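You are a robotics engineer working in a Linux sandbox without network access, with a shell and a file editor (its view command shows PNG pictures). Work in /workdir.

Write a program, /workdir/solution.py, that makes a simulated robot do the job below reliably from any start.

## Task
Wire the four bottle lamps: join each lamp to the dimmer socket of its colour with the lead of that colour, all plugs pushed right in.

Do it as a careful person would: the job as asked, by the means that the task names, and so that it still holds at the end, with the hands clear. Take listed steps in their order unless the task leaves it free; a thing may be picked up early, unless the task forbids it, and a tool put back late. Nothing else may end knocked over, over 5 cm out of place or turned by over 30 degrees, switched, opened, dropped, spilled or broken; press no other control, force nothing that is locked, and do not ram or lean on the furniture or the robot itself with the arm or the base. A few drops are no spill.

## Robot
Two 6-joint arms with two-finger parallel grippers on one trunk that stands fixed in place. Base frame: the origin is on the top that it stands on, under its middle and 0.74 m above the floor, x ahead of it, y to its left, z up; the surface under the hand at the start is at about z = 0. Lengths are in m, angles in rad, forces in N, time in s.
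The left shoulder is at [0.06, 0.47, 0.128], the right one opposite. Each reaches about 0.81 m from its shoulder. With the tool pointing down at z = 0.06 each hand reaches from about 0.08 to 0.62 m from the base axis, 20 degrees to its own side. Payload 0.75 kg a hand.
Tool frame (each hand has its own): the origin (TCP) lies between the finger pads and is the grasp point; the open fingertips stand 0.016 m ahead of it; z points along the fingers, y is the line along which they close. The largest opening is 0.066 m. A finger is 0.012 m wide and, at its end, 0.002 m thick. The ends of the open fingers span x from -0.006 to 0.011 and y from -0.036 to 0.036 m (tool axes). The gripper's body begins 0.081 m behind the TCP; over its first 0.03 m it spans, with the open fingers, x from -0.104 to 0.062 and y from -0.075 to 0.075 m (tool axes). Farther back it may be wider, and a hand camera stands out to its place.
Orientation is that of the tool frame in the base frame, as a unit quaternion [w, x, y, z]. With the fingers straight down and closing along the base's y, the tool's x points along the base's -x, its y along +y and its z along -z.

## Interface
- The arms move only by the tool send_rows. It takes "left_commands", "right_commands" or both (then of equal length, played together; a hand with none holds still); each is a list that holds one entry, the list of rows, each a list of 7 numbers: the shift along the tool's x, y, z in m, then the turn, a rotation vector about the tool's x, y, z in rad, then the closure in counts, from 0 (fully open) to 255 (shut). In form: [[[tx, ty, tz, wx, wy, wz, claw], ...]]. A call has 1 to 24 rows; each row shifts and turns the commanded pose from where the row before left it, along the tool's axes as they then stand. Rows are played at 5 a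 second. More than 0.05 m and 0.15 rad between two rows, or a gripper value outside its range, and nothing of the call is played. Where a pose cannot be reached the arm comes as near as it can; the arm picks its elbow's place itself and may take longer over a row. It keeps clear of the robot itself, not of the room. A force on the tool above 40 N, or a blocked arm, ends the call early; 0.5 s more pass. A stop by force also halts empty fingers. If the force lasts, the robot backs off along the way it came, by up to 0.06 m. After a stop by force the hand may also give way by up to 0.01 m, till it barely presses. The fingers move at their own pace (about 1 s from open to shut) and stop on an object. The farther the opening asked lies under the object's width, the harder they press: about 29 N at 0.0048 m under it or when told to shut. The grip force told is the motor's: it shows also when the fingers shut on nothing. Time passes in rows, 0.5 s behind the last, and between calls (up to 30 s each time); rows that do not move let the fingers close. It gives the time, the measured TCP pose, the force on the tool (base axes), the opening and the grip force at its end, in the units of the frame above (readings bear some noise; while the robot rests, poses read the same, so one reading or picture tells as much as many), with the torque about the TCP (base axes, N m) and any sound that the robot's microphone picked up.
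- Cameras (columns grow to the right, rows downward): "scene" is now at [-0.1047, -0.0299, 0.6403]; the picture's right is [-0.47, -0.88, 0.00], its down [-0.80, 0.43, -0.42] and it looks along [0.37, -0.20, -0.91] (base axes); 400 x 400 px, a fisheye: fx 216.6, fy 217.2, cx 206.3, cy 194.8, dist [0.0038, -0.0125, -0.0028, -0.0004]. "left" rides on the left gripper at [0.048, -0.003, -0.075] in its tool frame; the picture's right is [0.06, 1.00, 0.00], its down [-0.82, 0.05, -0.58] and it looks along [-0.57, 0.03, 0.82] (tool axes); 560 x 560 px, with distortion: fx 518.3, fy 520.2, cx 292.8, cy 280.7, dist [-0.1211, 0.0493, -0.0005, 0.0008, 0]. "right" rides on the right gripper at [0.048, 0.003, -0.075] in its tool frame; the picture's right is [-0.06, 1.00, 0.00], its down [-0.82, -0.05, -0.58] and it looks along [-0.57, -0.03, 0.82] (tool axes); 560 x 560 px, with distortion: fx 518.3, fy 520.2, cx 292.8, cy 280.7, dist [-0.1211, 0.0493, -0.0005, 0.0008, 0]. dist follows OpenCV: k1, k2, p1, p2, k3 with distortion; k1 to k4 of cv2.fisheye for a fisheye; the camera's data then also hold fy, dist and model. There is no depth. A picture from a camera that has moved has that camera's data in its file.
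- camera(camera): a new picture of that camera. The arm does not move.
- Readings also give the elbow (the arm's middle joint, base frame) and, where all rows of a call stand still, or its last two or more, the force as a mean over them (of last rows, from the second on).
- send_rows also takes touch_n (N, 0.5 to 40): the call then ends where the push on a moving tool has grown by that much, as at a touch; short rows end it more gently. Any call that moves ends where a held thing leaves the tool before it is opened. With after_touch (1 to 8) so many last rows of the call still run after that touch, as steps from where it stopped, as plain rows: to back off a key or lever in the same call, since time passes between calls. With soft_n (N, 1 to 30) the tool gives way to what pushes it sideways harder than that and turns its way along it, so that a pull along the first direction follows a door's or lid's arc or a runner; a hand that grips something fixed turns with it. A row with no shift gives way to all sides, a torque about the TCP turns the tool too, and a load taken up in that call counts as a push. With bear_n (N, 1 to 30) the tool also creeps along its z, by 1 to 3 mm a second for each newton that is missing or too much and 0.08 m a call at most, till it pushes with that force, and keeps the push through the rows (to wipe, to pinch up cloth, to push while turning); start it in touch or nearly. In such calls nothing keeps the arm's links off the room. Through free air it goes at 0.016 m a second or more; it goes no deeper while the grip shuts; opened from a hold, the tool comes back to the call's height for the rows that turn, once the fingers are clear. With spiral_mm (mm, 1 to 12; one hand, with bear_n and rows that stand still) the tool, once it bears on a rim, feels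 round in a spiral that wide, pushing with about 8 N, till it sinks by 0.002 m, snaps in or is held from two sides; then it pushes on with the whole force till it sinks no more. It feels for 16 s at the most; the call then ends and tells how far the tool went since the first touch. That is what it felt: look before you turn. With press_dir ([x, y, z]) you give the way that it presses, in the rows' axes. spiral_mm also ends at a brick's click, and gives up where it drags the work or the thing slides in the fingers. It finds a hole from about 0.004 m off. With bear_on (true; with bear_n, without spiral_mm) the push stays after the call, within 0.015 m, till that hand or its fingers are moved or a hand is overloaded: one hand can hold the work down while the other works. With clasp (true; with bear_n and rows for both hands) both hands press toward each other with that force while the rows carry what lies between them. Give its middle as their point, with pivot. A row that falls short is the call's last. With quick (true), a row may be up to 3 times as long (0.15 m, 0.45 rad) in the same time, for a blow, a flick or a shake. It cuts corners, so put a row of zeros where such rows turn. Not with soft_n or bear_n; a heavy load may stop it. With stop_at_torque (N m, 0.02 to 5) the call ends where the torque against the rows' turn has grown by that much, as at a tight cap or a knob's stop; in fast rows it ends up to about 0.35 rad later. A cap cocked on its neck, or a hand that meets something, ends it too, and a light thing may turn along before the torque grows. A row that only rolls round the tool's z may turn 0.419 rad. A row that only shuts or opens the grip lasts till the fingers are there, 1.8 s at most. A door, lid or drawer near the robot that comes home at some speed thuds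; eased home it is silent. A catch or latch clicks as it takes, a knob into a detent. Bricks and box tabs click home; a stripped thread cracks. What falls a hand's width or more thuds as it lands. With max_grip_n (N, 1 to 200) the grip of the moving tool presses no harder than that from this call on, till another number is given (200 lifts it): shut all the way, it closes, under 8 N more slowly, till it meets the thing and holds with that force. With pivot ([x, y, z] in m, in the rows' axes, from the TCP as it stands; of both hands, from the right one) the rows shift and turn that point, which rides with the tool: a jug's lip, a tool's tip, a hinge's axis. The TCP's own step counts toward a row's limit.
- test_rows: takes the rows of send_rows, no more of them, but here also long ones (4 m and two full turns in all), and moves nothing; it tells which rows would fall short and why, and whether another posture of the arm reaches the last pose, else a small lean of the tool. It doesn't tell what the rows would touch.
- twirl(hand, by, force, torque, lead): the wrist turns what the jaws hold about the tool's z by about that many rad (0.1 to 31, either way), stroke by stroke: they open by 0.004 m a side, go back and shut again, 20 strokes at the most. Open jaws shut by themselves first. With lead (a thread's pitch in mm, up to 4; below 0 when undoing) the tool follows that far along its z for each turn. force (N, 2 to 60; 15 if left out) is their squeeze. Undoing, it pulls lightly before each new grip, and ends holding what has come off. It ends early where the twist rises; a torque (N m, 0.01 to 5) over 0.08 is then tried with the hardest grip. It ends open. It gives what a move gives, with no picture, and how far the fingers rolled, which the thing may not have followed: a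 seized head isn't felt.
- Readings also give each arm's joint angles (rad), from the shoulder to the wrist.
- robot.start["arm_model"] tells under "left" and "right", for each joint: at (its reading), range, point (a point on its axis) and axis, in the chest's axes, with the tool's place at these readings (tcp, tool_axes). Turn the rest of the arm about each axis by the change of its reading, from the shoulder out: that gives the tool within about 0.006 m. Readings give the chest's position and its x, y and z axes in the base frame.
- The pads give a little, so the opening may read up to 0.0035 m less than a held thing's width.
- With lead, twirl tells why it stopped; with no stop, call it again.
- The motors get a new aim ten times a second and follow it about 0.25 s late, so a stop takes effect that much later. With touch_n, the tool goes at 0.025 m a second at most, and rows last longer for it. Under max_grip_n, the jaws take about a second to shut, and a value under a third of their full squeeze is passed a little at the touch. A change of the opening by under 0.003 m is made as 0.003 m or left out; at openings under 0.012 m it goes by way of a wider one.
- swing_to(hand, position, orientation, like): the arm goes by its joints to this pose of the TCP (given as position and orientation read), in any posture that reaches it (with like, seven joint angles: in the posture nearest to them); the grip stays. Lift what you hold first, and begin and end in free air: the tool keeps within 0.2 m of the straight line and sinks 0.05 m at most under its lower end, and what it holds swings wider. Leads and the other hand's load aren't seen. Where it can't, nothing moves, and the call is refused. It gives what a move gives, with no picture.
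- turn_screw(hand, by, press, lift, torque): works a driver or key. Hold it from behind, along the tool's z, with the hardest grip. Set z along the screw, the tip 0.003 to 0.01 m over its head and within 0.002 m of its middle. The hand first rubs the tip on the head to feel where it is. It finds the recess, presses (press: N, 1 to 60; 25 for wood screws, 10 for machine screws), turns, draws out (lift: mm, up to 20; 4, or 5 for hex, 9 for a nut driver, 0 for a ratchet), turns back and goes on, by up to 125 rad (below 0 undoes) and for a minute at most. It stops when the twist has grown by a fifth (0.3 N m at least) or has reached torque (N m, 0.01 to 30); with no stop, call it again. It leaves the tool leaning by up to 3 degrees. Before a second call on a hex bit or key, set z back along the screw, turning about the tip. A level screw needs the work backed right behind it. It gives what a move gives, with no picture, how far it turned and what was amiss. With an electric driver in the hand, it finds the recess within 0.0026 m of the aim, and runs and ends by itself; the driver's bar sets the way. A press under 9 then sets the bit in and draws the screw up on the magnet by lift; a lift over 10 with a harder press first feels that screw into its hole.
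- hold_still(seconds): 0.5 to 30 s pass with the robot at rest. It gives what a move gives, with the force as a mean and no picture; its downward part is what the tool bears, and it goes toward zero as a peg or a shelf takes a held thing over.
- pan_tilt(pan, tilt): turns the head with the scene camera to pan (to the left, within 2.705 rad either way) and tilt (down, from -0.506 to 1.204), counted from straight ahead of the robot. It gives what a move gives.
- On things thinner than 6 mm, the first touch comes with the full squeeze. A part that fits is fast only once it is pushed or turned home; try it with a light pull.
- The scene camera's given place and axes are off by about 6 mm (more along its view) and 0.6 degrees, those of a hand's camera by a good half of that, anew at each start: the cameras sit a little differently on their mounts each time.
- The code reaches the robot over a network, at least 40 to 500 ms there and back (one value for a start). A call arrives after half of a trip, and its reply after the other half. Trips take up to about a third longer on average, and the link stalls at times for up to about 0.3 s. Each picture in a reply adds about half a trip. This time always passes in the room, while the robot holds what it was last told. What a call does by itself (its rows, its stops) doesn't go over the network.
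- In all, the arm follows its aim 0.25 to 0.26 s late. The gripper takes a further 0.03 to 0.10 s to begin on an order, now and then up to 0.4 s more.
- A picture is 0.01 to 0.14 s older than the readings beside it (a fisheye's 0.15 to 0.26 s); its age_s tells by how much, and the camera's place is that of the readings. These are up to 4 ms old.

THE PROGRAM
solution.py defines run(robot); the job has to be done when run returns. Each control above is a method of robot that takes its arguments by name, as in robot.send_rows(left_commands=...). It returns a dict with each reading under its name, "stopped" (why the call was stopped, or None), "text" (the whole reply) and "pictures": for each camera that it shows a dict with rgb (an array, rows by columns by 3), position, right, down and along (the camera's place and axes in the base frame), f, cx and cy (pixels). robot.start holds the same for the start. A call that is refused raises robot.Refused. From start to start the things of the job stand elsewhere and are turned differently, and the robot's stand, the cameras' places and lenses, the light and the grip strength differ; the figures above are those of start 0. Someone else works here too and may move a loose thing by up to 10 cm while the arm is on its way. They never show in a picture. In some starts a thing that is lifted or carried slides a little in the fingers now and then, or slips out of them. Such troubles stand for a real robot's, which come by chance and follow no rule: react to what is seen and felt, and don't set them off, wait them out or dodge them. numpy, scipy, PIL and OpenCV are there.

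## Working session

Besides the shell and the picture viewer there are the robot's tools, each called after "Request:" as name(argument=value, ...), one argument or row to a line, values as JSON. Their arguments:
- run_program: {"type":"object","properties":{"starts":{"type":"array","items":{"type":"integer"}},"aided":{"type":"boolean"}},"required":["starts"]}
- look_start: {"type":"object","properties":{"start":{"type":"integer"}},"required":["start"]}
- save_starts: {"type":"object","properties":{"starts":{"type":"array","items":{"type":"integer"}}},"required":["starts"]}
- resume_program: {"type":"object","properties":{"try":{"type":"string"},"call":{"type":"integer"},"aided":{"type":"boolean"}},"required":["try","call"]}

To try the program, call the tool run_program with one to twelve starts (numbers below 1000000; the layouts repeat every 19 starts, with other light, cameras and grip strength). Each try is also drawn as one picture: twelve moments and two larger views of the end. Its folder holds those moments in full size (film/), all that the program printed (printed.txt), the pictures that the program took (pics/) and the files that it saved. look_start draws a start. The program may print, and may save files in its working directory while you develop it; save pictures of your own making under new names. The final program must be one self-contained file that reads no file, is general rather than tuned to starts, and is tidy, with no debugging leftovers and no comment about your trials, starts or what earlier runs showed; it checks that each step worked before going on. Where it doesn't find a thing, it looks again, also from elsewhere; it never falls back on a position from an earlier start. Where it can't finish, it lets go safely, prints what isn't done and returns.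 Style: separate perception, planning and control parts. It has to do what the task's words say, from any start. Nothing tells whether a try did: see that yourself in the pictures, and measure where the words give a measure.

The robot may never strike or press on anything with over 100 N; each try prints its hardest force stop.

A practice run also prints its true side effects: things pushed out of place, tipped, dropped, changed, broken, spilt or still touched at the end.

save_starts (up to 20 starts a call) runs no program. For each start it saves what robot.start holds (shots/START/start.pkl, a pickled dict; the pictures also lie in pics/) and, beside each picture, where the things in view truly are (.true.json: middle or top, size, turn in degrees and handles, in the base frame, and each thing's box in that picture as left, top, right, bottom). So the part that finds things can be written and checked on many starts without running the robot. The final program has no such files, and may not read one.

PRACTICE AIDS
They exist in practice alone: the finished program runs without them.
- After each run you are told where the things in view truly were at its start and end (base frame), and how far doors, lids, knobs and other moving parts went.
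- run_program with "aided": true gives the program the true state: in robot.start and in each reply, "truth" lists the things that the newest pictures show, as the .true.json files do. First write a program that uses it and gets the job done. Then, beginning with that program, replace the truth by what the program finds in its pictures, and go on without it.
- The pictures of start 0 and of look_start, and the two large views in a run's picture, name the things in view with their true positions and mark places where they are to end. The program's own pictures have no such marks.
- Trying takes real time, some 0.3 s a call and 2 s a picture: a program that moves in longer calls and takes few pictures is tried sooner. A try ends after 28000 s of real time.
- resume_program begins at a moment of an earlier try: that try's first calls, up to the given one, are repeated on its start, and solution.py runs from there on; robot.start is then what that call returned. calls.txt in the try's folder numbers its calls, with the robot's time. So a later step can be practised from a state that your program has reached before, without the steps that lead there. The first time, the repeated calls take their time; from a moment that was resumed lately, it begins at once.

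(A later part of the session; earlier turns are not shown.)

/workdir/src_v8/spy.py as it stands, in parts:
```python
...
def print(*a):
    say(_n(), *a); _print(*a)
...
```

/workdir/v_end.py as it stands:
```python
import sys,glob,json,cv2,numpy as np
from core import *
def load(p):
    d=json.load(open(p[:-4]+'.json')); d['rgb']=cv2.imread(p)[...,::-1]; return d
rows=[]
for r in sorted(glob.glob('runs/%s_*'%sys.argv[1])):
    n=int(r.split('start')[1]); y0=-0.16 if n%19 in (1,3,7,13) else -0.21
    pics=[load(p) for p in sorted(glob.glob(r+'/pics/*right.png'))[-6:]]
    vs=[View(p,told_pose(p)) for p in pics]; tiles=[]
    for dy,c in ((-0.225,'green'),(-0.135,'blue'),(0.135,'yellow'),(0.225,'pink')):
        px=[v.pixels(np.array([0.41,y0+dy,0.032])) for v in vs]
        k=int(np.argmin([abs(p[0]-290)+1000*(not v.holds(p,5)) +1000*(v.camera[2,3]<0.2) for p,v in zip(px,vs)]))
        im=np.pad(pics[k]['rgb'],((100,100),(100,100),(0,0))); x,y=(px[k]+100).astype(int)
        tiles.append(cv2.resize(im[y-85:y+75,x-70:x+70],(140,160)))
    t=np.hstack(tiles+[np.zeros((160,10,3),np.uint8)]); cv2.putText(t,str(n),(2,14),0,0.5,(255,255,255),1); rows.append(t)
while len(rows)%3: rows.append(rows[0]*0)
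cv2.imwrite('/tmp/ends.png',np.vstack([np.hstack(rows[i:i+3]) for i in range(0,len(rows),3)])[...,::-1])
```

Request:
run_program(
  starts=[43010,43011,43012,43013,43014,43015,43016,43017,43018,43019,43020,43021],
  aided=false,
)

```text
start 43010: the program ran to its end; ended at 540 s after 466 calls; force stops 0; side effects: none; picture: runs/047_start43010/film.png
truly, at the start (base frame, m): pink lead middle [0.245, 0.032, 0.003]; yellow lead middle [0.244, -0.109, 0.004]; blue lead middle [0.245, -0.106, 0.005]; green lead middle [0.216, -0.282, 0.003]; green plug middle [0.325, -0.252, 0.006], turned -99.0 degrees; green plug middle [0.31, -0.346, 0.006], turned -99.0 degrees; coin sorter leaflet middle [0.584, 0.44, 0.133], turned -90.0 degrees; sorter base middle [0.315, 0.44, 0.051], turned -90.0 degrees; pink coin tube middle [0.208, 0.44, 0.035], turned 90.0 degrees; purple coin tube middle [0.208, 0.494, 0.035], turned 90.0 degrees; green coin tube middle [0.208, 0.548, 0.035], turned 90.0 degrees; blue coin tube middle [0.208, 0.386, 0.035], turned 90.0 degrees; tube holder middle [0.208, 0.44, 0.007], turned -90.0 degrees; yellow coin tube middle [0.208, 0.332, 0.035], turned 90.0 degrees; bottle-top hopper middle [0.235, 0.225, 0.028], turned 90.0 degrees
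truly, at the end (base frame, m): pink lead middle [0.315, -0.039, 0.018]; pink plug middle [0.407, -0.142, 0.032], turned -90.0 degrees; yellow lead middle [0.314, -0.093, 0.015]; yellow plug middle [0.407, -0.025, 0.032], turned -90.0 degrees; yellow plug middle [0.407, -0.106, 0.032], turned -90.0 degrees; blue lead middle [0.319, -0.217, 0.017]; blue plug middle [0.406, -0.214, 0.033], turned -91.0 degrees; blue plug middle [0.406, -0.295, 0.032], turned -90.0 degrees; green lead middle [0.316, -0.277, 0.017]; green plug middle [0.406, -0.178, 0.032], turned -90.0 degrees; coin sorter leaflet middle [0.584, 0.44, 0.133], turned -90.0 degrees; sorter base middle [0.315, 0.44, 0.051], turned -90.0 degrees; pink coin tube middle [0.208, 0.44, 0.035], turned 90.0 degrees; purple coin tube middle [0.208, 0.494, 0.035], turned 90.0 degrees; green coin tube middle [0.208, 0.548, 0.035], turned 90.0 degrees; blue coin tube middle [0.208, 0.386, 0.035], turned 90.0 degrees
All four lamps are wired to the dimmer.

start 43011: the program ran to its end; ended at 821 s after 672 calls; force stops 0; side effects: none; picture: runs/047_start43011/film.png
truly, at the start (base frame, m): pink lead middle [0.167, -0.109, 0.005]; yellow lead middle [0.276, -0.072, 0.003]; blue lead middle [0.202, -0.213, 0.004]; blue plug middle [0.311, -0.213, 0.006], turned -118.0 degrees; blue plug middle [0.278, -0.304, 0.006], turned -114.0 degrees; green lead middle [0.256, -0.411, 0.003]; green plug middle [0.354, -0.353, 0.006], turned -84.0 degrees; green plug middle [0.363, -0.448, 0.006], turned -84.0 degrees; coin sorter leaflet middle [0.584, 0.39, 0.133], turned -90.0 degrees; sorter base middle [0.315, 0.39, 0.051], turned -90.0 degrees; green coin tube middle [0.208, 0.498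, 0.035], turned 90.0 degrees; purple coin tube middle [0.208, 0.444, 0.035], turned 90.0 degrees; pink coin tube middle [0.208, 0.39, 0.035], turned 90.0 degrees; tube holder middle [0.208, 0.39, 0.007], turned -90.0 degrees; blue coin tube middle [0.208, 0.336, 0.035], turned 90.0 degrees; yellow coin tube middle [0.208, 0.282, 0.035], turned 90.0 degrees
truly, at the end (base frame, m): pink lead middle [0.327, -0.114, 0.023]; pink plug middle [0.407, -0.192, 0.032], turned -90.0 degrees; yellow lead middle [0.305, -0.114, 0.016]; yellow plug middle [0.407, -0.156, 0.032], turned -90.0 degrees; blue lead middle [0.332, -0.263, 0.021]; blue plug middle [0.406, -0.344, 0.032], turned -92.0 degrees; blue plug middle [0.407, -0.264, 0.033], turned -90.0 degrees; green lead middle [0.315, -0.331, 0.015]; green plug middle [0.407, -0.228, 0.032], turned -89.0 degrees; coin sorter leaflet middle [0.584, 0.39, 0.133], turned -90.0 degrees; sorter base middle [0.315, 0.39, 0.051], turned -90.0 degrees; green coin tube middle [0.208, 0.498, 0.035], turned 90.0 degrees; purple coin tube middle [0.208, 0.444, 0.035], turned 90.0 degrees; pink coin tube middle [0.208, 0.39, 0.035], turned 90.0 degrees; tube holder middle [0.208, 0.39, 0.007], turned -90.0 degrees; blue coin tube middle [0.208, 0.336, 0.035], turned 90.0 degrees
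setback: the pink plug sits too badly in the fingers for its lamp
All four lamps are wired to the dimmer.

start 43012: the program ran to its end; ended at 562 s after 420 calls; force stops 0; side effects: none; picture: runs/047_start43012/film.png
truly, at the start (base frame, m): pink lead middle [0.268, -0.006, 0.003]; yellow lead middle [0.204, -0.255, 0.004]; yellow plug middle [0.307, -0.271, 0.006], turned -68.0 degrees; blue lead middle [0.255, -0.259, 0.003]; blue plug middle [0.366, -0.237, 0.006], turned -107.0 degrees; blue plug middle [0.341, -0.338, 0.006], turned -107.0 degrees; green lead middle [0.239, -0.506, 0.003]; green plug middle [0.307, -0.414, 0.006], turned -62.0 degrees; green plug middle [0.352, -0.499, 0.006], turned -62.0 degrees; sorter base middle [0.315, 0.39, 0.051], turned -90.0 degrees; coin sorter leaflet middle [0.584, 0.39, 0.133], turned -90.0 degrees; green coin tube middle [0.208, 0.498, 0.035], turned 90.0 degrees; purple coin tube middle [0.208, 0.444, 0.035], turned 90.0 degrees; pink coin tube middle [0.208, 0.39, 0.035], turned 90.0 degrees; tube holder middle [0.208, 0.39, 0.007], turned -90.0 degrees; blue coin tube middle [0.208, 0.336, 0.035], turned 90.0 degrees
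truly, at the end (base frame, m): pink lead middle [0.315, -0.089, 0.018]; pink plug middle [0.407, -0.192, 0.032], turned -90.0 degrees; yellow lead middle [0.305, -0.11, 0.016]; yellow plug middle [0.407, -0.075, 0.032], turned -90.0 degrees; yellow plug middle [0.407, -0.156, 0.032], turned -90.0 degrees; blue lead middle [0.305, -0.305, 0.015]; blue plug middle [0.407, -0.264, 0.032], turned -91.0 degrees; blue plug middle [0.407, -0.345, 0.032], turned -90.0 degrees; green lead middle [0.315, -0.331, 0.021]; green plug middle [0.407, -0.228, 0.032], turned -90.0 degrees; coin sorter leaflet middle [0.584, 0.39, 0.133], turned -90.0 degrees; sorter base middle [0.315, 0.39, 0.051], turned -90.0 degrees; green coin tube middle [0.208, 0.498, 0.035], turned 90.0 degrees; purple coin tube middle [0.208, 0.444, 0.035], turned 90.0 degrees; pink coin tube middle [0.208, 0.39, 0.035], turned 90.0 degrees; tube holder middle [0.208, 0.39, 0.007], turned -90.0 degrees
All four lamps are wired to the dimmer.

start 43013: the program ran to its end; ended at 936 s after 634 calls; force stops 1, the hardest at 47 N; side effects: none; picture: runs/047_start43013/film.png
truly, at the start (base frame, m): pink lead middle [0.287, -0.025, 0.003]; yellow lead middle [0.198, -0.185, 0.003]; blue lead middle [0.275, -0.369, 0.003]; blue plug middle [0.379, -0.323, 0.006], turned -91.0 degrees; blue plug middle [0.378, -0.419, 0.006], turned -91.0 degrees; green lead middle [0.249, -0.317, 0.004]; green plug middle [0.359, -0.279, 0.006], turned -98.0 degrees; green plug middle [0.346, -0.374, 0.006], turned -98.0 degrees; coin sorter leaflet middle [0.584, 0.39, 0.133], turned -90.0 degrees; sorter base middle [0.315, 0.39, 0.051], turned -90.0 degrees; green coin tube middle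 [0.208, 0.498, 0.035], turned 90.0 degrees; purple coin tube middle [0.208, 0.444, 0.035], turned 90.0 degrees; pink coin tube middle [0.208, 0.39, 0.035], turned 90.0 degrees; tube holder middle [0.208, 0.39, 0.007], turned -90.0 degrees; blue coin tube middle [0.208, 0.336, 0.035], turned 90.0 degrees; yellow coin tube middle [0.208, 0.282, 0.035], turned 90.0 degrees
truly, at the end (base frame, m): pink lead middle [0.315, -0.089, 0.021]; pink plug middle [0.407, -0.192, 0.032], turned -90.0 degrees; yellow lead middle [0.305, -0.114, 0.016]; yellow plug middle [0.407, -0.075, 0.032], turned -90.0 degrees; yellow plug middle [0.406, -0.156, 0.033], turned -90.0 degrees; blue lead middle [0.306, -0.313, 0.015]; blue plug middle [0.407, -0.264, 0.032], turned -90.0 degrees; blue plug middle [0.406, -0.345, 0.032], turned -89.0 degrees; green lead middle [0.315, -0.331, 0.018]; green plug middle [0.407, -0.228, 0.032], turned -91.0 degrees; green plug middle [0.406, -0.435, 0.033], turned -91.0 degrees; coin sorter leaflet middle [0.584, 0.39, 0.133], turned -90.0 degrees; sorter base middle [0.315, 0.39, 0.051], turned -90.0 degrees; green coin tube middle [0.208, 0.498, 0.035], turned 90.0 degrees; purple coin tube middle [0.208, 0.444, 0.035], turned 90.0 degrees; pink coin tube middle [0.208, 0.39, 0.035], turned 90.0 degrees
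setback: the green plug sits too badly in the fingers for its lamp
All four lamps are wired to the dimmer.

start 43014: the program ran to its end; ended at 703 s after 536 calls; force stops 0; side effects: none; picture: runs/047_start43014/film.png
truly, at the start (base frame, m): pink lead middle [0.232, -0.04, 0.003]; yellow lead middle [0.263, -0.192, 0.003]; yellow plug middle [0.376, -0.192, 0.006], turned -115.0 degrees; yellow plug middle [0.337, -0.28, 0.006], turned -113.0 degrees; blue lead middle [0.194, -0.277, 0.004]; green lead middle [0.27, -0.492, 0.003]; green plug middle [0.347, -0.408, 0.006], turned -68.0 degrees; green plug middle [0.383, -0.497, 0.006], turned -68.0 degrees; sorter base middle [0.315, 0.39, 0.051], turned -90.0 degrees; coin sorter leaflet middle [0.584, 0.39, 0.133], turned -90.0 degrees; green coin tube middle [0.208, 0.498, 0.035], turned 90.0 degrees; purple coin tube middle [0.208, 0.444, 0.035], turned 90.0 degrees; pink coin tube middle [0.208, 0.39, 0.035], turned 90.0 degrees; tube holder middle [0.208, 0.39, 0.007], turned -90.0 degrees; blue coin tube middle [0.208, 0.336, 0.035], turned 90.0 degrees; yellow coin tube middle [0.208, 0.282, 0.035], turned 90.0 degrees
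truly, at the end (base frame, m): pink lead middle [0.315, -0.088, 0.018]; pink plug middle [0.407, -0.192, 0.032], turned -91.0 degrees; yellow lead middle [0.306, -0.121, 0.017]; yellow plug middle [0.406, -0.075, 0.032], turned -89.0 degrees; yellow plug middle [0.407, -0.156, 0.033], turned -90.0 degrees; blue lead middle [0.305, -0.308, 0.017]; blue plug middle [0.407, -0.264, 0.033], turned -91.0 degrees; blue plug middle [0.406, -0.345, 0.033], turned -91.0 degrees; green lead middle [0.315, -0.33, 0.02]; green plug middle [0.407, -0.228, 0.032], turned -90.0 degrees; sorter base middle [0.315, 0.39, 0.051], turned -90.0 degrees; coin sorter leaflet middle [0.584, 0.39, 0.133], turned -90.0 degrees; green coin tube middle [0.208, 0.498, 0.035], turned 90.0 degrees; purple coin tube middle [0.208, 0.444, 0.035], turned 90.0 degrees; pink coin tube middle [0.208, 0.39, 0.035], turned 90.0 degrees; tube holder middle [0.208, 0.39, 0.007], turned -90.0 degrees
All four lamps are wired to the dimmer.

start 43015: the program ran to its end; ended at 771 s after 540 calls; force stops 0; side effects: none; picture: runs/047_start43015/film.png
truly, at the start (base frame, m): pink lead middle [0.297, 0.12, 0.003]; yellow lead middle [0.269, -0.099, 0.003]; blue lead middle [0.221, -0.325, 0.003]; blue plug middle [0.335, -0.326, 0.006], turned -65.0 degrees; green lead middle [0.266, -0.457, 0.003]; green plug middle [0.376, -0.429, 0.006], turned -101.0 degrees; green plug middle [0.358, -0.523, 0.006], turned -101.0 degrees; sorter base middle [0.315, 0.39, 0.051], turned -90.0 degrees; coin sorter leaflet middle [0.584, 0.39, 0.133], turned -90.0 degrees; green coin tube middle [0.208, 0.498, 0.035], turned 90.0 degrees; purple coin tube middle [0.208, 0.444,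 0.035], turned 90.0 degrees; pink coin tube middle [0.208, 0.39, 0.035], turned 90.0 degrees; tube holder middle [0.208, 0.39, 0.007], turned -90.0 degrees; blue coin tube middle [0.208, 0.336, 0.035], turned 90.0 degrees; yellow coin tube middle [0.208, 0.282, 0.035], turned 90.0 degrees; bottle-top hopper middle [0.216, 0.187, 0.028], turned 83.0 degrees
truly, at the end (base frame, m): pink lead middle [0.315, -0.088, 0.02]; pink plug middle [0.406, -0.192, 0.033], turned -90.0 degrees; yellow lead middle [0.305, -0.116, 0.015]; yellow plug middle [0.407, -0.075, 0.032], turned -91.0 degrees; yellow plug middle [0.407, -0.156, 0.032], turned -90.0 degrees; blue lead middle [0.305, -0.3, 0.017]; blue plug middle [0.407, -0.264, 0.032], turned -91.0 degrees; blue plug middle [0.407, -0.345, 0.032], turned -90.0 degrees; green lead middle [0.315, -0.33, 0.02]; green plug middle [0.407, -0.228, 0.032], turned -90.0 degrees; sorter base middle [0.315, 0.39, 0.051], turned -90.0 degrees; coin sorter leaflet middle [0.584, 0.39, 0.133], turned -90.0 degrees; green coin tube middle [0.208, 0.498, 0.035], turned 90.0 degrees; purple coin tube middle [0.208, 0.444, 0.035], turned 90.0 degrees; pink coin tube middle [0.208, 0.39, 0.035], turned 90.0 degrees; tube holder middle [0.208, 0.39, 0.007], turned -90.0 degrees
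setback: the grip on the pink lead is 0.0 mm wide
setback: the grip on the pink lead is 0.0 mm wide
All four lamps are wired to the dimmer.

start 43016: the program ran to its end; ended at 626 s after 572 calls; force stops 0; side effects: none; picture: runs/047_start43016/film.png
truly, at the start (base frame, m): pink lead middle [0.188, -0.016, 0.003]; yellow lead middle [0.223, -0.23, 0.004]; yellow plug middle [0.324, -0.148, 0.006], turned -69.0 degrees; yellow plug middle [0.322, -0.27, 0.006], turned -75.0 degrees; blue lead middle [0.189, -0.156, 0.003]; blue plug middle [0.301, -0.13, 0.006], turned -100.0 degrees; blue plug middle [0.278, -0.227, 0.006], turned -103.0 degrees; green lead middle [0.262, -0.385, 0.003]; green plug middle [0.362, -0.331, 0.006], turned -87.0 degrees; green plug middle [0.367, -0.426, 0.006], turned -87.0 degrees; sorter base middle [0.315, 0.39, 0.051], turned -90.0 degrees; coin sorter leaflet middle [0.584, 0.39, 0.133], turned -90.0 degrees; green coin tube middle [0.208, 0.498, 0.035], turned 90.0 degrees; purple coin tube middle [0.208, 0.444, 0.035], turned 90.0 degrees; pink coin tube middle [0.208, 0.39, 0.035], turned 90.0 degrees; tube holder middle [0.208, 0.39, 0.007], turned -90.0 degrees
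truly, at the end (base frame, m): pink lead middle [0.315, -0.088, 0.021]; pink plug middle [0.407, -0.192, 0.033], turned -90.0 degrees; yellow lead middle [0.305, -0.115, 0.016]; yellow plug middle [0.407, -0.075, 0.032], turned -90.0 degrees; yellow plug middle [0.407, -0.156, 0.032], turned -90.0 degrees; blue lead middle [0.305, -0.305, 0.018]; blue plug middle [0.407, -0.264, 0.033], turned -90.0 degrees; blue plug middle [0.407, -0.345, 0.032], turned -90.0 degrees; green lead middle [0.316, -0.331, 0.017]; green plug middle [0.407, -0.228, 0.032], turned -90.0 degrees; sorter base middle [0.315, 0.39, 0.051], turned -90.0 degrees; coin sorter leaflet middle [0.584, 0.39, 0.133], turned -90.0 degrees; green coin tube middle [0.208, 0.498, 0.035], turned 90.0 degrees; purple coin tube middle [0.208, 0.444, 0.035], turned 90.0 degrees; pink coin tube middle [0.208, 0.39, 0.035], turned 90.0 degrees; tube holder middle [0.208, 0.39, 0.007], turned -90.0 degrees
All four lamps are wired to the dimmer.

start 43017: the program ran to its end; ended at 453 s after 408 calls; force stops 0; side effects: none; picture: runs/047_start43017/film.png
truly, at the start (base frame, m): pink lead middle [0.168, -0.032, 0.003]; yellow lead middle [0.275, -0.045, 0.003]; blue lead middle [0.215, -0.235, 0.003]; blue plug middle [0.313, -0.177, 0.006], turned -84.0 degrees; blue plug middle [0.322, -0.273, 0.006], turned -84.0 degrees; green lead middle [0.237, -0.365, 0.003]; green plug middle [0.351, -0.357, 0.006], turned -111.0 degrees; green plug middle [0.316, -0.446, 0.006], turned -111.0 degrees; coin sorter leaflet middle [0.584, 0.44, 0.133], turned -90.0 degrees; sorter base middle [0.315, 0.44, 0.051], turned -90.0 degrees; pink coin tube middle [0.208, 0.44, 0.035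], turned 90.0 degrees; purple coin tube middle [0.208, 0.494, 0.035], turned 90.0 degrees; green coin tube middle [0.208, 0.548, 0.035], turned 90.0 degrees; blue coin tube middle [0.208, 0.386, 0.035], turned 90.0 degrees; tube holder middle [0.208, 0.44, 0.007], turned -90.0 degrees; yellow coin tube middle [0.208, 0.332, 0.035], turned 90.0 degrees
truly, at the end (base frame, m): pink lead middle [0.315, -0.039, 0.021]; pink plug middle [0.407, -0.142, 0.032], turned -90.0 degrees; yellow lead middle [0.305, -0.063, 0.016]; yellow plug middle [0.406, -0.025, 0.033], turned -90.0 degrees; yellow plug middle [0.407, -0.106, 0.032], turned -90.0 degrees; blue lead middle [0.305, -0.253, 0.017]; blue plug middle [0.407, -0.214, 0.033], turned -90.0 degrees; blue plug middle [0.407, -0.295, 0.033], turned -91.0 degrees; green lead middle [0.314, -0.279, 0.021]; green plug middle [0.407, -0.178, 0.032], turned -90.0 degrees; coin sorter leaflet middle [0.584, 0.44, 0.133], turned -90.0 degrees; sorter base middle [0.315, 0.44, 0.051], turned -90.0 degrees; pink coin tube middle [0.208, 0.44, 0.035], turned 90.0 degrees; purple coin tube middle [0.208, 0.494, 0.035], turned 90.0 degrees; green coin tube middle [0.208, 0.548, 0.035], turned 90.0 degrees; blue coin tube middle [0.208, 0.386, 0.035], turned 90.0 degrees
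All four lamps are wired to the dimmer.

start 43018: the program ran to its end; ended at 556 s after 455 calls; force stops 0; side effects: none; picture: runs/047_start43018/film.png
truly, at the start (base frame, m): pink lead middle [0.239, 0.023, 0.003]; yellow lead middle [0.228, -0.211, 0.004]; yellow plug middle [0.338, -0.183, 0.006], turned -101.0 degrees; yellow plug middle [0.321, -0.277, 0.006], turned -101.0 degrees; blue lead middle [0.233, -0.261, 0.003]; blue plug middle [0.339, -0.219, 0.006], turned -94.0 degrees; blue plug middle [0.333, -0.315, 0.006], turned -94.0 degrees; green lead middle [0.286, -0.512, 0.003]; green plug middle [0.374, -0.44, 0.006], turned -75.0 degrees; green plug middle [0.398, -0.533, 0.006], turned -75.0 degrees; coin sorter leaflet middle [0.584, 0.39, 0.133], turned -90.0 degrees; sorter base middle [0.315, 0.39, 0.051], turned -90.0 degrees; green coin tube middle [0.208, 0.498, 0.035], turned 90.0 degrees; purple coin tube middle [0.208, 0.444, 0.035], turned 90.0 degrees; pink coin tube middle [0.208, 0.39, 0.035], turned 90.0 degrees; tube holder middle [0.208, 0.39, 0.007], turned -90.0 degrees
truly, at the end (base frame, m): pink lead middle [0.315, -0.089, 0.019]; pink plug middle [0.407, -0.192, 0.032], turned -90.0 degrees; yellow lead middle [0.305, -0.11, 0.017]; yellow plug middle [0.407, -0.075, 0.032], turned -90.0 degrees; yellow plug middle [0.407, -0.156, 0.032], turned -90.0 degrees; blue lead middle [0.305, -0.305, 0.016]; blue plug middle [0.407, -0.264, 0.032], turned -90.0 degrees; blue plug middle [0.407, -0.345, 0.032], turned -90.0 degrees; green lead middle [0.314, -0.33, 0.022]; green plug middle [0.407, -0.228, 0.032], turned -90.0 degrees; green plug middle [0.406, -0.435, 0.033], turned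 -90.0 degrees; coin sorter leaflet middle [0.584, 0.39, 0.133], turned -90.0 degrees; sorter base middle [0.315, 0.39, 0.051], turned -90.0 degrees; green coin tube middle [0.208, 0.498, 0.035], turned 90.0 degrees; purple coin tube middle [0.208, 0.444, 0.035], turned 90.0 degrees; pink coin tube middle [0.208, 0.39, 0.035], turned 90.0 degrees
All four lamps are wired to the dimmer.

start 43019: the program ran to its end; ended at 606 s after 515 calls; force stops 0; side effects: none; picture: runs/047_start43019/film.png
truly, at the start (base frame, m): pink lead middle [0.185, -0.024, 0.003]; pink plug middle [0.295, 0.005, 0.006], turned -100.0 degrees; yellow lead middle [0.198, -0.143, 0.004]; yellow plug middle [0.283, -0.219, 0.006], turned -108.0 degrees; blue lead middle [0.27, -0.198, 0.003]; blue plug middle [0.369, -0.254, 0.006], turned -94.0 degrees; green lead middle [0.316, -0.359, 0.003]; green plug middle [0.428, -0.34, 0.006], turned -105.0 degrees; green plug middle [0.403, -0.432, 0.006], turned -105.0 degrees; coin sorter leaflet middle [0.584, 0.44, 0.133], turned -90.0 degrees; sorter base middle [0.315, 0.44, 0.051], turned -90.0 degrees; pink coin tube middle [0.208, 0.44, 0.035], turned 90.0 degrees; purple coin tube middle [0.208, 0.494, 0.035], turned 90.0 degrees; green coin tube middle [0.208, 0.548, 0.035], turned 90.0 degrees; blue coin tube middle [0.208, 0.386, 0.035], turned 90.0 degrees; tube holder middle [0.208, 0.44, 0.007], turned -90.0 degrees
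truly, at the end (base frame, m): pink lead middle [0.315, -0.04, 0.021]; pink plug middle [0.407, -0.142, 0.032], turned -89.0 degrees; yellow lead middle [0.305, -0.065, 0.016]; yellow plug middle [0.407, -0.025, 0.032], turned -90.0 degrees; yellow plug middle [0.407, -0.106, 0.032], turned -90.0 degrees; blue lead middle [0.305, -0.249, 0.016]; blue plug middle [0.407, -0.214, 0.032], turned -90.0 degrees; blue plug middle [0.406, -0.295, 0.033], turned -91.0 degrees; green lead middle [0.314, -0.282, 0.021]; green plug middle [0.407, -0.178, 0.032], turned -90.0 degrees; coin sorter leaflet middle [0.584, 0.44, 0.133], turned -90.0 degrees; sorter base middle [0.315, 0.44, 0.051], turned -90.0 degrees; pink coin tube middle [0.208, 0.44, 0.035], turned 90.0 degrees; purple coin tube middle [0.208, 0.494, 0.035], turned 90.0 degrees; green coin tube middle [0.208, 0.548, 0.035], turned 90.0 degrees; blue coin tube middle [0.208, 0.386, 0.035], turned 90.0 degrees
All four lamps are wired to the dimmer.

start 43020: the program ran to its end; ended at 609 s after 531 calls; force stops 0; side effects: none; picture: runs/047_start43020/film.png
truly, at the start (base frame, m): pink lead middle [0.209, -0.062, 0.003]; yellow lead middle [0.227, -0.205, 0.003]; yellow plug middle [0.315, -0.278, 0.006], turned -105.0 degrees; blue lead middle [0.268, -0.4, 0.003]; blue plug middle [0.345, -0.323, 0.006], turned -73.0 degrees; blue plug middle [0.386, -0.41, 0.006], turned -71.0 degrees; green lead middle [0.259, -0.422, 0.004]; green plug middle [0.363, -0.364, 0.006], turned -83.0 degrees; green plug middle [0.36, -0.459, 0.006], turned -81.0 degrees; sorter base middle [0.315, 0.39, 0.051], turned -90.0 degrees; coin sorter leaflet middle [0.584, 0.39, 0.133],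 turned -90.0 degrees; green coin tube middle [0.208, 0.498, 0.035], turned 90.0 degrees; purple coin tube middle [0.208, 0.444, 0.035], turned 90.0 degrees; pink coin tube middle [0.208, 0.39, 0.035], turned 90.0 degrees; tube holder middle [0.208, 0.39, 0.007], turned -90.0 degrees; blue coin tube middle [0.208, 0.336, 0.035], turned 90.0 degrees
truly, at the end (base frame, m): pink lead middle [0.315, -0.088, 0.019]; pink plug middle [0.407, -0.192, 0.032], turned -90.0 degrees; yellow lead middle [0.305, -0.113, 0.015]; yellow plug middle [0.406, -0.156, 0.031], turned -91.0 degrees; blue lead middle [0.305, -0.301, 0.016]; blue plug middle [0.406, -0.264, 0.032], turned -90.0 degrees; blue plug middle [0.407, -0.345, 0.032], turned -91.0 degrees; green lead middle [0.314, -0.331, 0.022]; green plug middle [0.407, -0.228, 0.032], turned -90.0 degrees; sorter base middle [0.315, 0.39, 0.051], turned -90.0 degrees; coin sorter leaflet middle [0.584, 0.39, 0.133], turned -90.0 degrees; green coin tube middle [0.208, 0.498, 0.035], turned 90.0 degrees; purple coin tube middle [0.208, 0.444, 0.035], turned 90.0 degrees; pink coin tube middle [0.208, 0.39, 0.035], turned 90.0 degrees; tube holder middle [0.208, 0.39, 0.007], turned -90.0 degrees; blue coin tube middle [0.208, 0.336, 0.035], turned 90.0 degrees
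All four lamps are wired to the dimmer.

start 43021: the program ran to its end; ended at 580 s after 456 calls; force stops 0; side effects: none; picture: runs/047_start43021/film.png
truly, at the start (base frame, m): pink lead middle [0.207, -0.083, 0.004]; yellow lead middle [0.234, -0.128, 0.003]; yellow plug middle [0.327, -0.194, 0.006], turned -101.0 degrees; blue lead middle [0.271, -0.283, 0.003]; blue plug middle [0.373, -0.231, 0.006], turned -88.0 degrees; blue plug middle [0.376, -0.327, 0.006], turned -88.0 degrees; green lead middle [0.263, -0.414, 0.003]; green plug middle [0.377, -0.414, 0.006], turned -115.0 degrees; green plug middle [0.336, -0.5, 0.006], turned -115.0 degrees; sorter base middle [0.315, 0.39, 0.051], turned -90.0 degrees; coin sorter leaflet middle [0.584, 0.39, 0.133], turned -90.0 degrees; green coin tube middle [0.208, 0.498, 0.035], turned 90.0 degrees; purple coin tube middle [0.208, 0.444, 0.035], turned 90.0 degrees; pink coin tube middle [0.208, 0.39, 0.035], turned 90.0 degrees; tube holder middle [0.208, 0.39, 0.007], turned -90.0 degrees; blue coin tube middle [0.208, 0.336, 0.035], turned 90.0 degrees
truly, at the end (base frame, m): pink lead middle [0.315, -0.088, 0.02]; pink plug middle [0.407, 0.015, 0.032], turned -90.0 degrees; pink plug middle [0.407, -0.192, 0.032], turned -90.0 degrees; yellow lead middle [0.305, -0.119, 0.016]; yellow plug middle [0.407, -0.075, 0.032], turned -90.0 degrees; yellow plug middle [0.407, -0.156, 0.032], turned -90.0 degrees; blue lead middle [0.305, -0.305, 0.016]; blue plug middle [0.407, -0.264, 0.032], turned -90.0 degrees; blue plug middle [0.406, -0.345, 0.033], turned -90.0 degrees; green lead middle [0.315, -0.33, 0.021]; green plug middle [0.407, -0.228, 0.032], turned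 -90.0 degrees; sorter base middle [0.315, 0.39, 0.051], turned -90.0 degrees; coin sorter leaflet middle [0.584, 0.39, 0.133], turned -90.0 degrees; green coin tube middle [0.208, 0.498, 0.035], turned 90.0 degrees; purple coin tube middle [0.208, 0.444, 0.035], turned 90.0 degrees; pink coin tube middle [0.208, 0.39, 0.035], turned 90.0 degrees
All four lamps are wired to the dimmer.
```

```bash
cd /workdir && md5sum solution.py final_v8.py && python3 v_end.py 047 && ls -d */047* 047* 2>/dev/null | head -20
```

```text
235fafb491c855527084d3d51c7c2de1  solution.py
235fafb491c855527084d3d51c7c2de1  final_v8.py
runs/047_start43010
runs/047_start43011
runs/047_start43012
runs/047_start43013
runs/047_start43014
runs/047_start43015
runs/047_start43016
runs/047_start43017
runs/047_start43018
runs/047_start43019
runs/047_start43020
runs/047_start43021
```

View /tmp/ends.png

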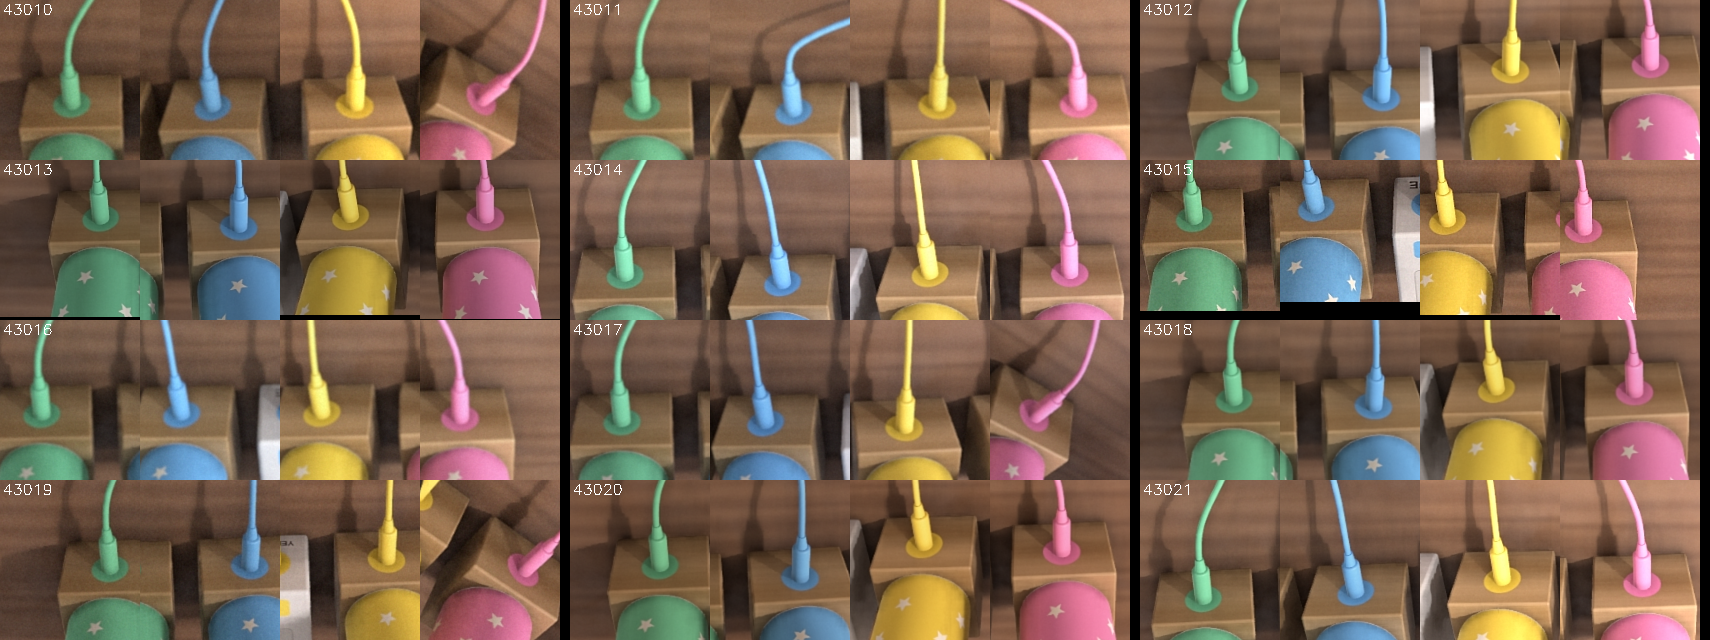

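```bash
cd /workdir && ls runs/047_start43013 && cat runs/047_start43013/printed.txt && wc -l runs/047_start43013/calls.txt && head -5 runs/047_start43013/calls.txt && cat v_end.py
```

```text
calls.txt
film
film.png
pics
printed.txt
solution.py
setback: the green plug sits too badly in the fingers for its lamp
All four lamps are wired to the dimmer.
634 runs/047_start43013/calls.txt
1 0.7 s test_rows
2 4.0 s send_rows
3 4.4 s camera
4 5.0 s test_rows
5 7.6 s send_rows
import sys,glob,json,cv2,numpy as np
from core import *
def load(p):
    d=json.load(open(p[:-4]+'.json')); d['rgb']=cv2.imread(p)[...,::-1]; return d
rows=[]
for r in sorted(glob.glob('runs/%s_*'%sys.argv[1])):
    n=int(r.split('start')[1]); y0=-0.16 if n%19 in (1,3,7,13) else -0.21
    pics=[load(p) for p in sorted(glob.glob(r+'/pics/*right.png'))[-6:]]
    vs=[View(p,told_pose(p)) for p in pics]; tiles=[]
    for dy,c in ((-0.225,'green'),(-0.135,'blue'),(0.135,'yellow'),(0.225,'pink')):
        px=[v.pixels(np.array([0.41,y0+dy,0.032])) for v in vs]
        k=int(np.argmin([abs(p[0]-290)+1000*(not v.holds(p,5)) +1000*(v.camera[2,3]<0.2) for p,v in zip(px,vs)]))
        im=np.pad(pics[k]['rgb'],((100,100),(100,100),(0,0))); x,y=(px[k]+100).astype(int)
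        tiles.append(cv2.resize(im[y-85:y+75,x-70:x+70],(140,160)))
    t=np.hstack(tiles+[np.zeros((160,10,3),np.uint8)]); cv2.putText(t,str(n),(2,14),0,0.5,(255,255,255),1); rows.append(t)
while len(rows)%3: rows.append(rows[0]*0)
cv2.imwrite('/tmp/ends.png',np.vstack([np.hstack(rows[i:i+3]) for i in range(0,len(rows),3)])[...,::-1])
```

```bash
cd /workdir && python3 - <<'E'
import json,glob,re
L=[l.split() for l in open('runs/047_start43013/calls.txt')]
prev=0
out=[]
for l in L:
    n=int(l[0]);t=float(l[1]);
    out.append((n,t,t-prev,l[3:]));prev=t
pics=sorted(glob.glob('runs/047_start43013/pics/*.json'))
print(len(pics),pics[:3])
print(json.load(open(pics[5])).keys())
from collections import Counter
print(Counter(' '.join(o[3]) for o in out))
E
grep -n "def push\|def seat\|def press\|def insert" -n src/*.py
```

```text
124 ['runs/047_start43013/pics/000_left.json', 'runs/047_start43013/pics/000_right.json', 'runs/047_start43013/pics/000_scene.json']
dict_keys(['position', 'right', 'down', 'along', 'f', 'cx', 'cy', 'fy', 'dist', 'model', 'age_s'])
Counter({'send_rows': 369, 'test_rows': 144, 'camera': 121})
src/b_perception.py:231:    def seated(self, socket_place):
src/d_control.py:116:    def push(self, goal, direction, force):
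src/e_task.py:268:    def insert(self, socket, held, most):
src/e_task.py:283:    def push_home(self, socket, held, most):
```

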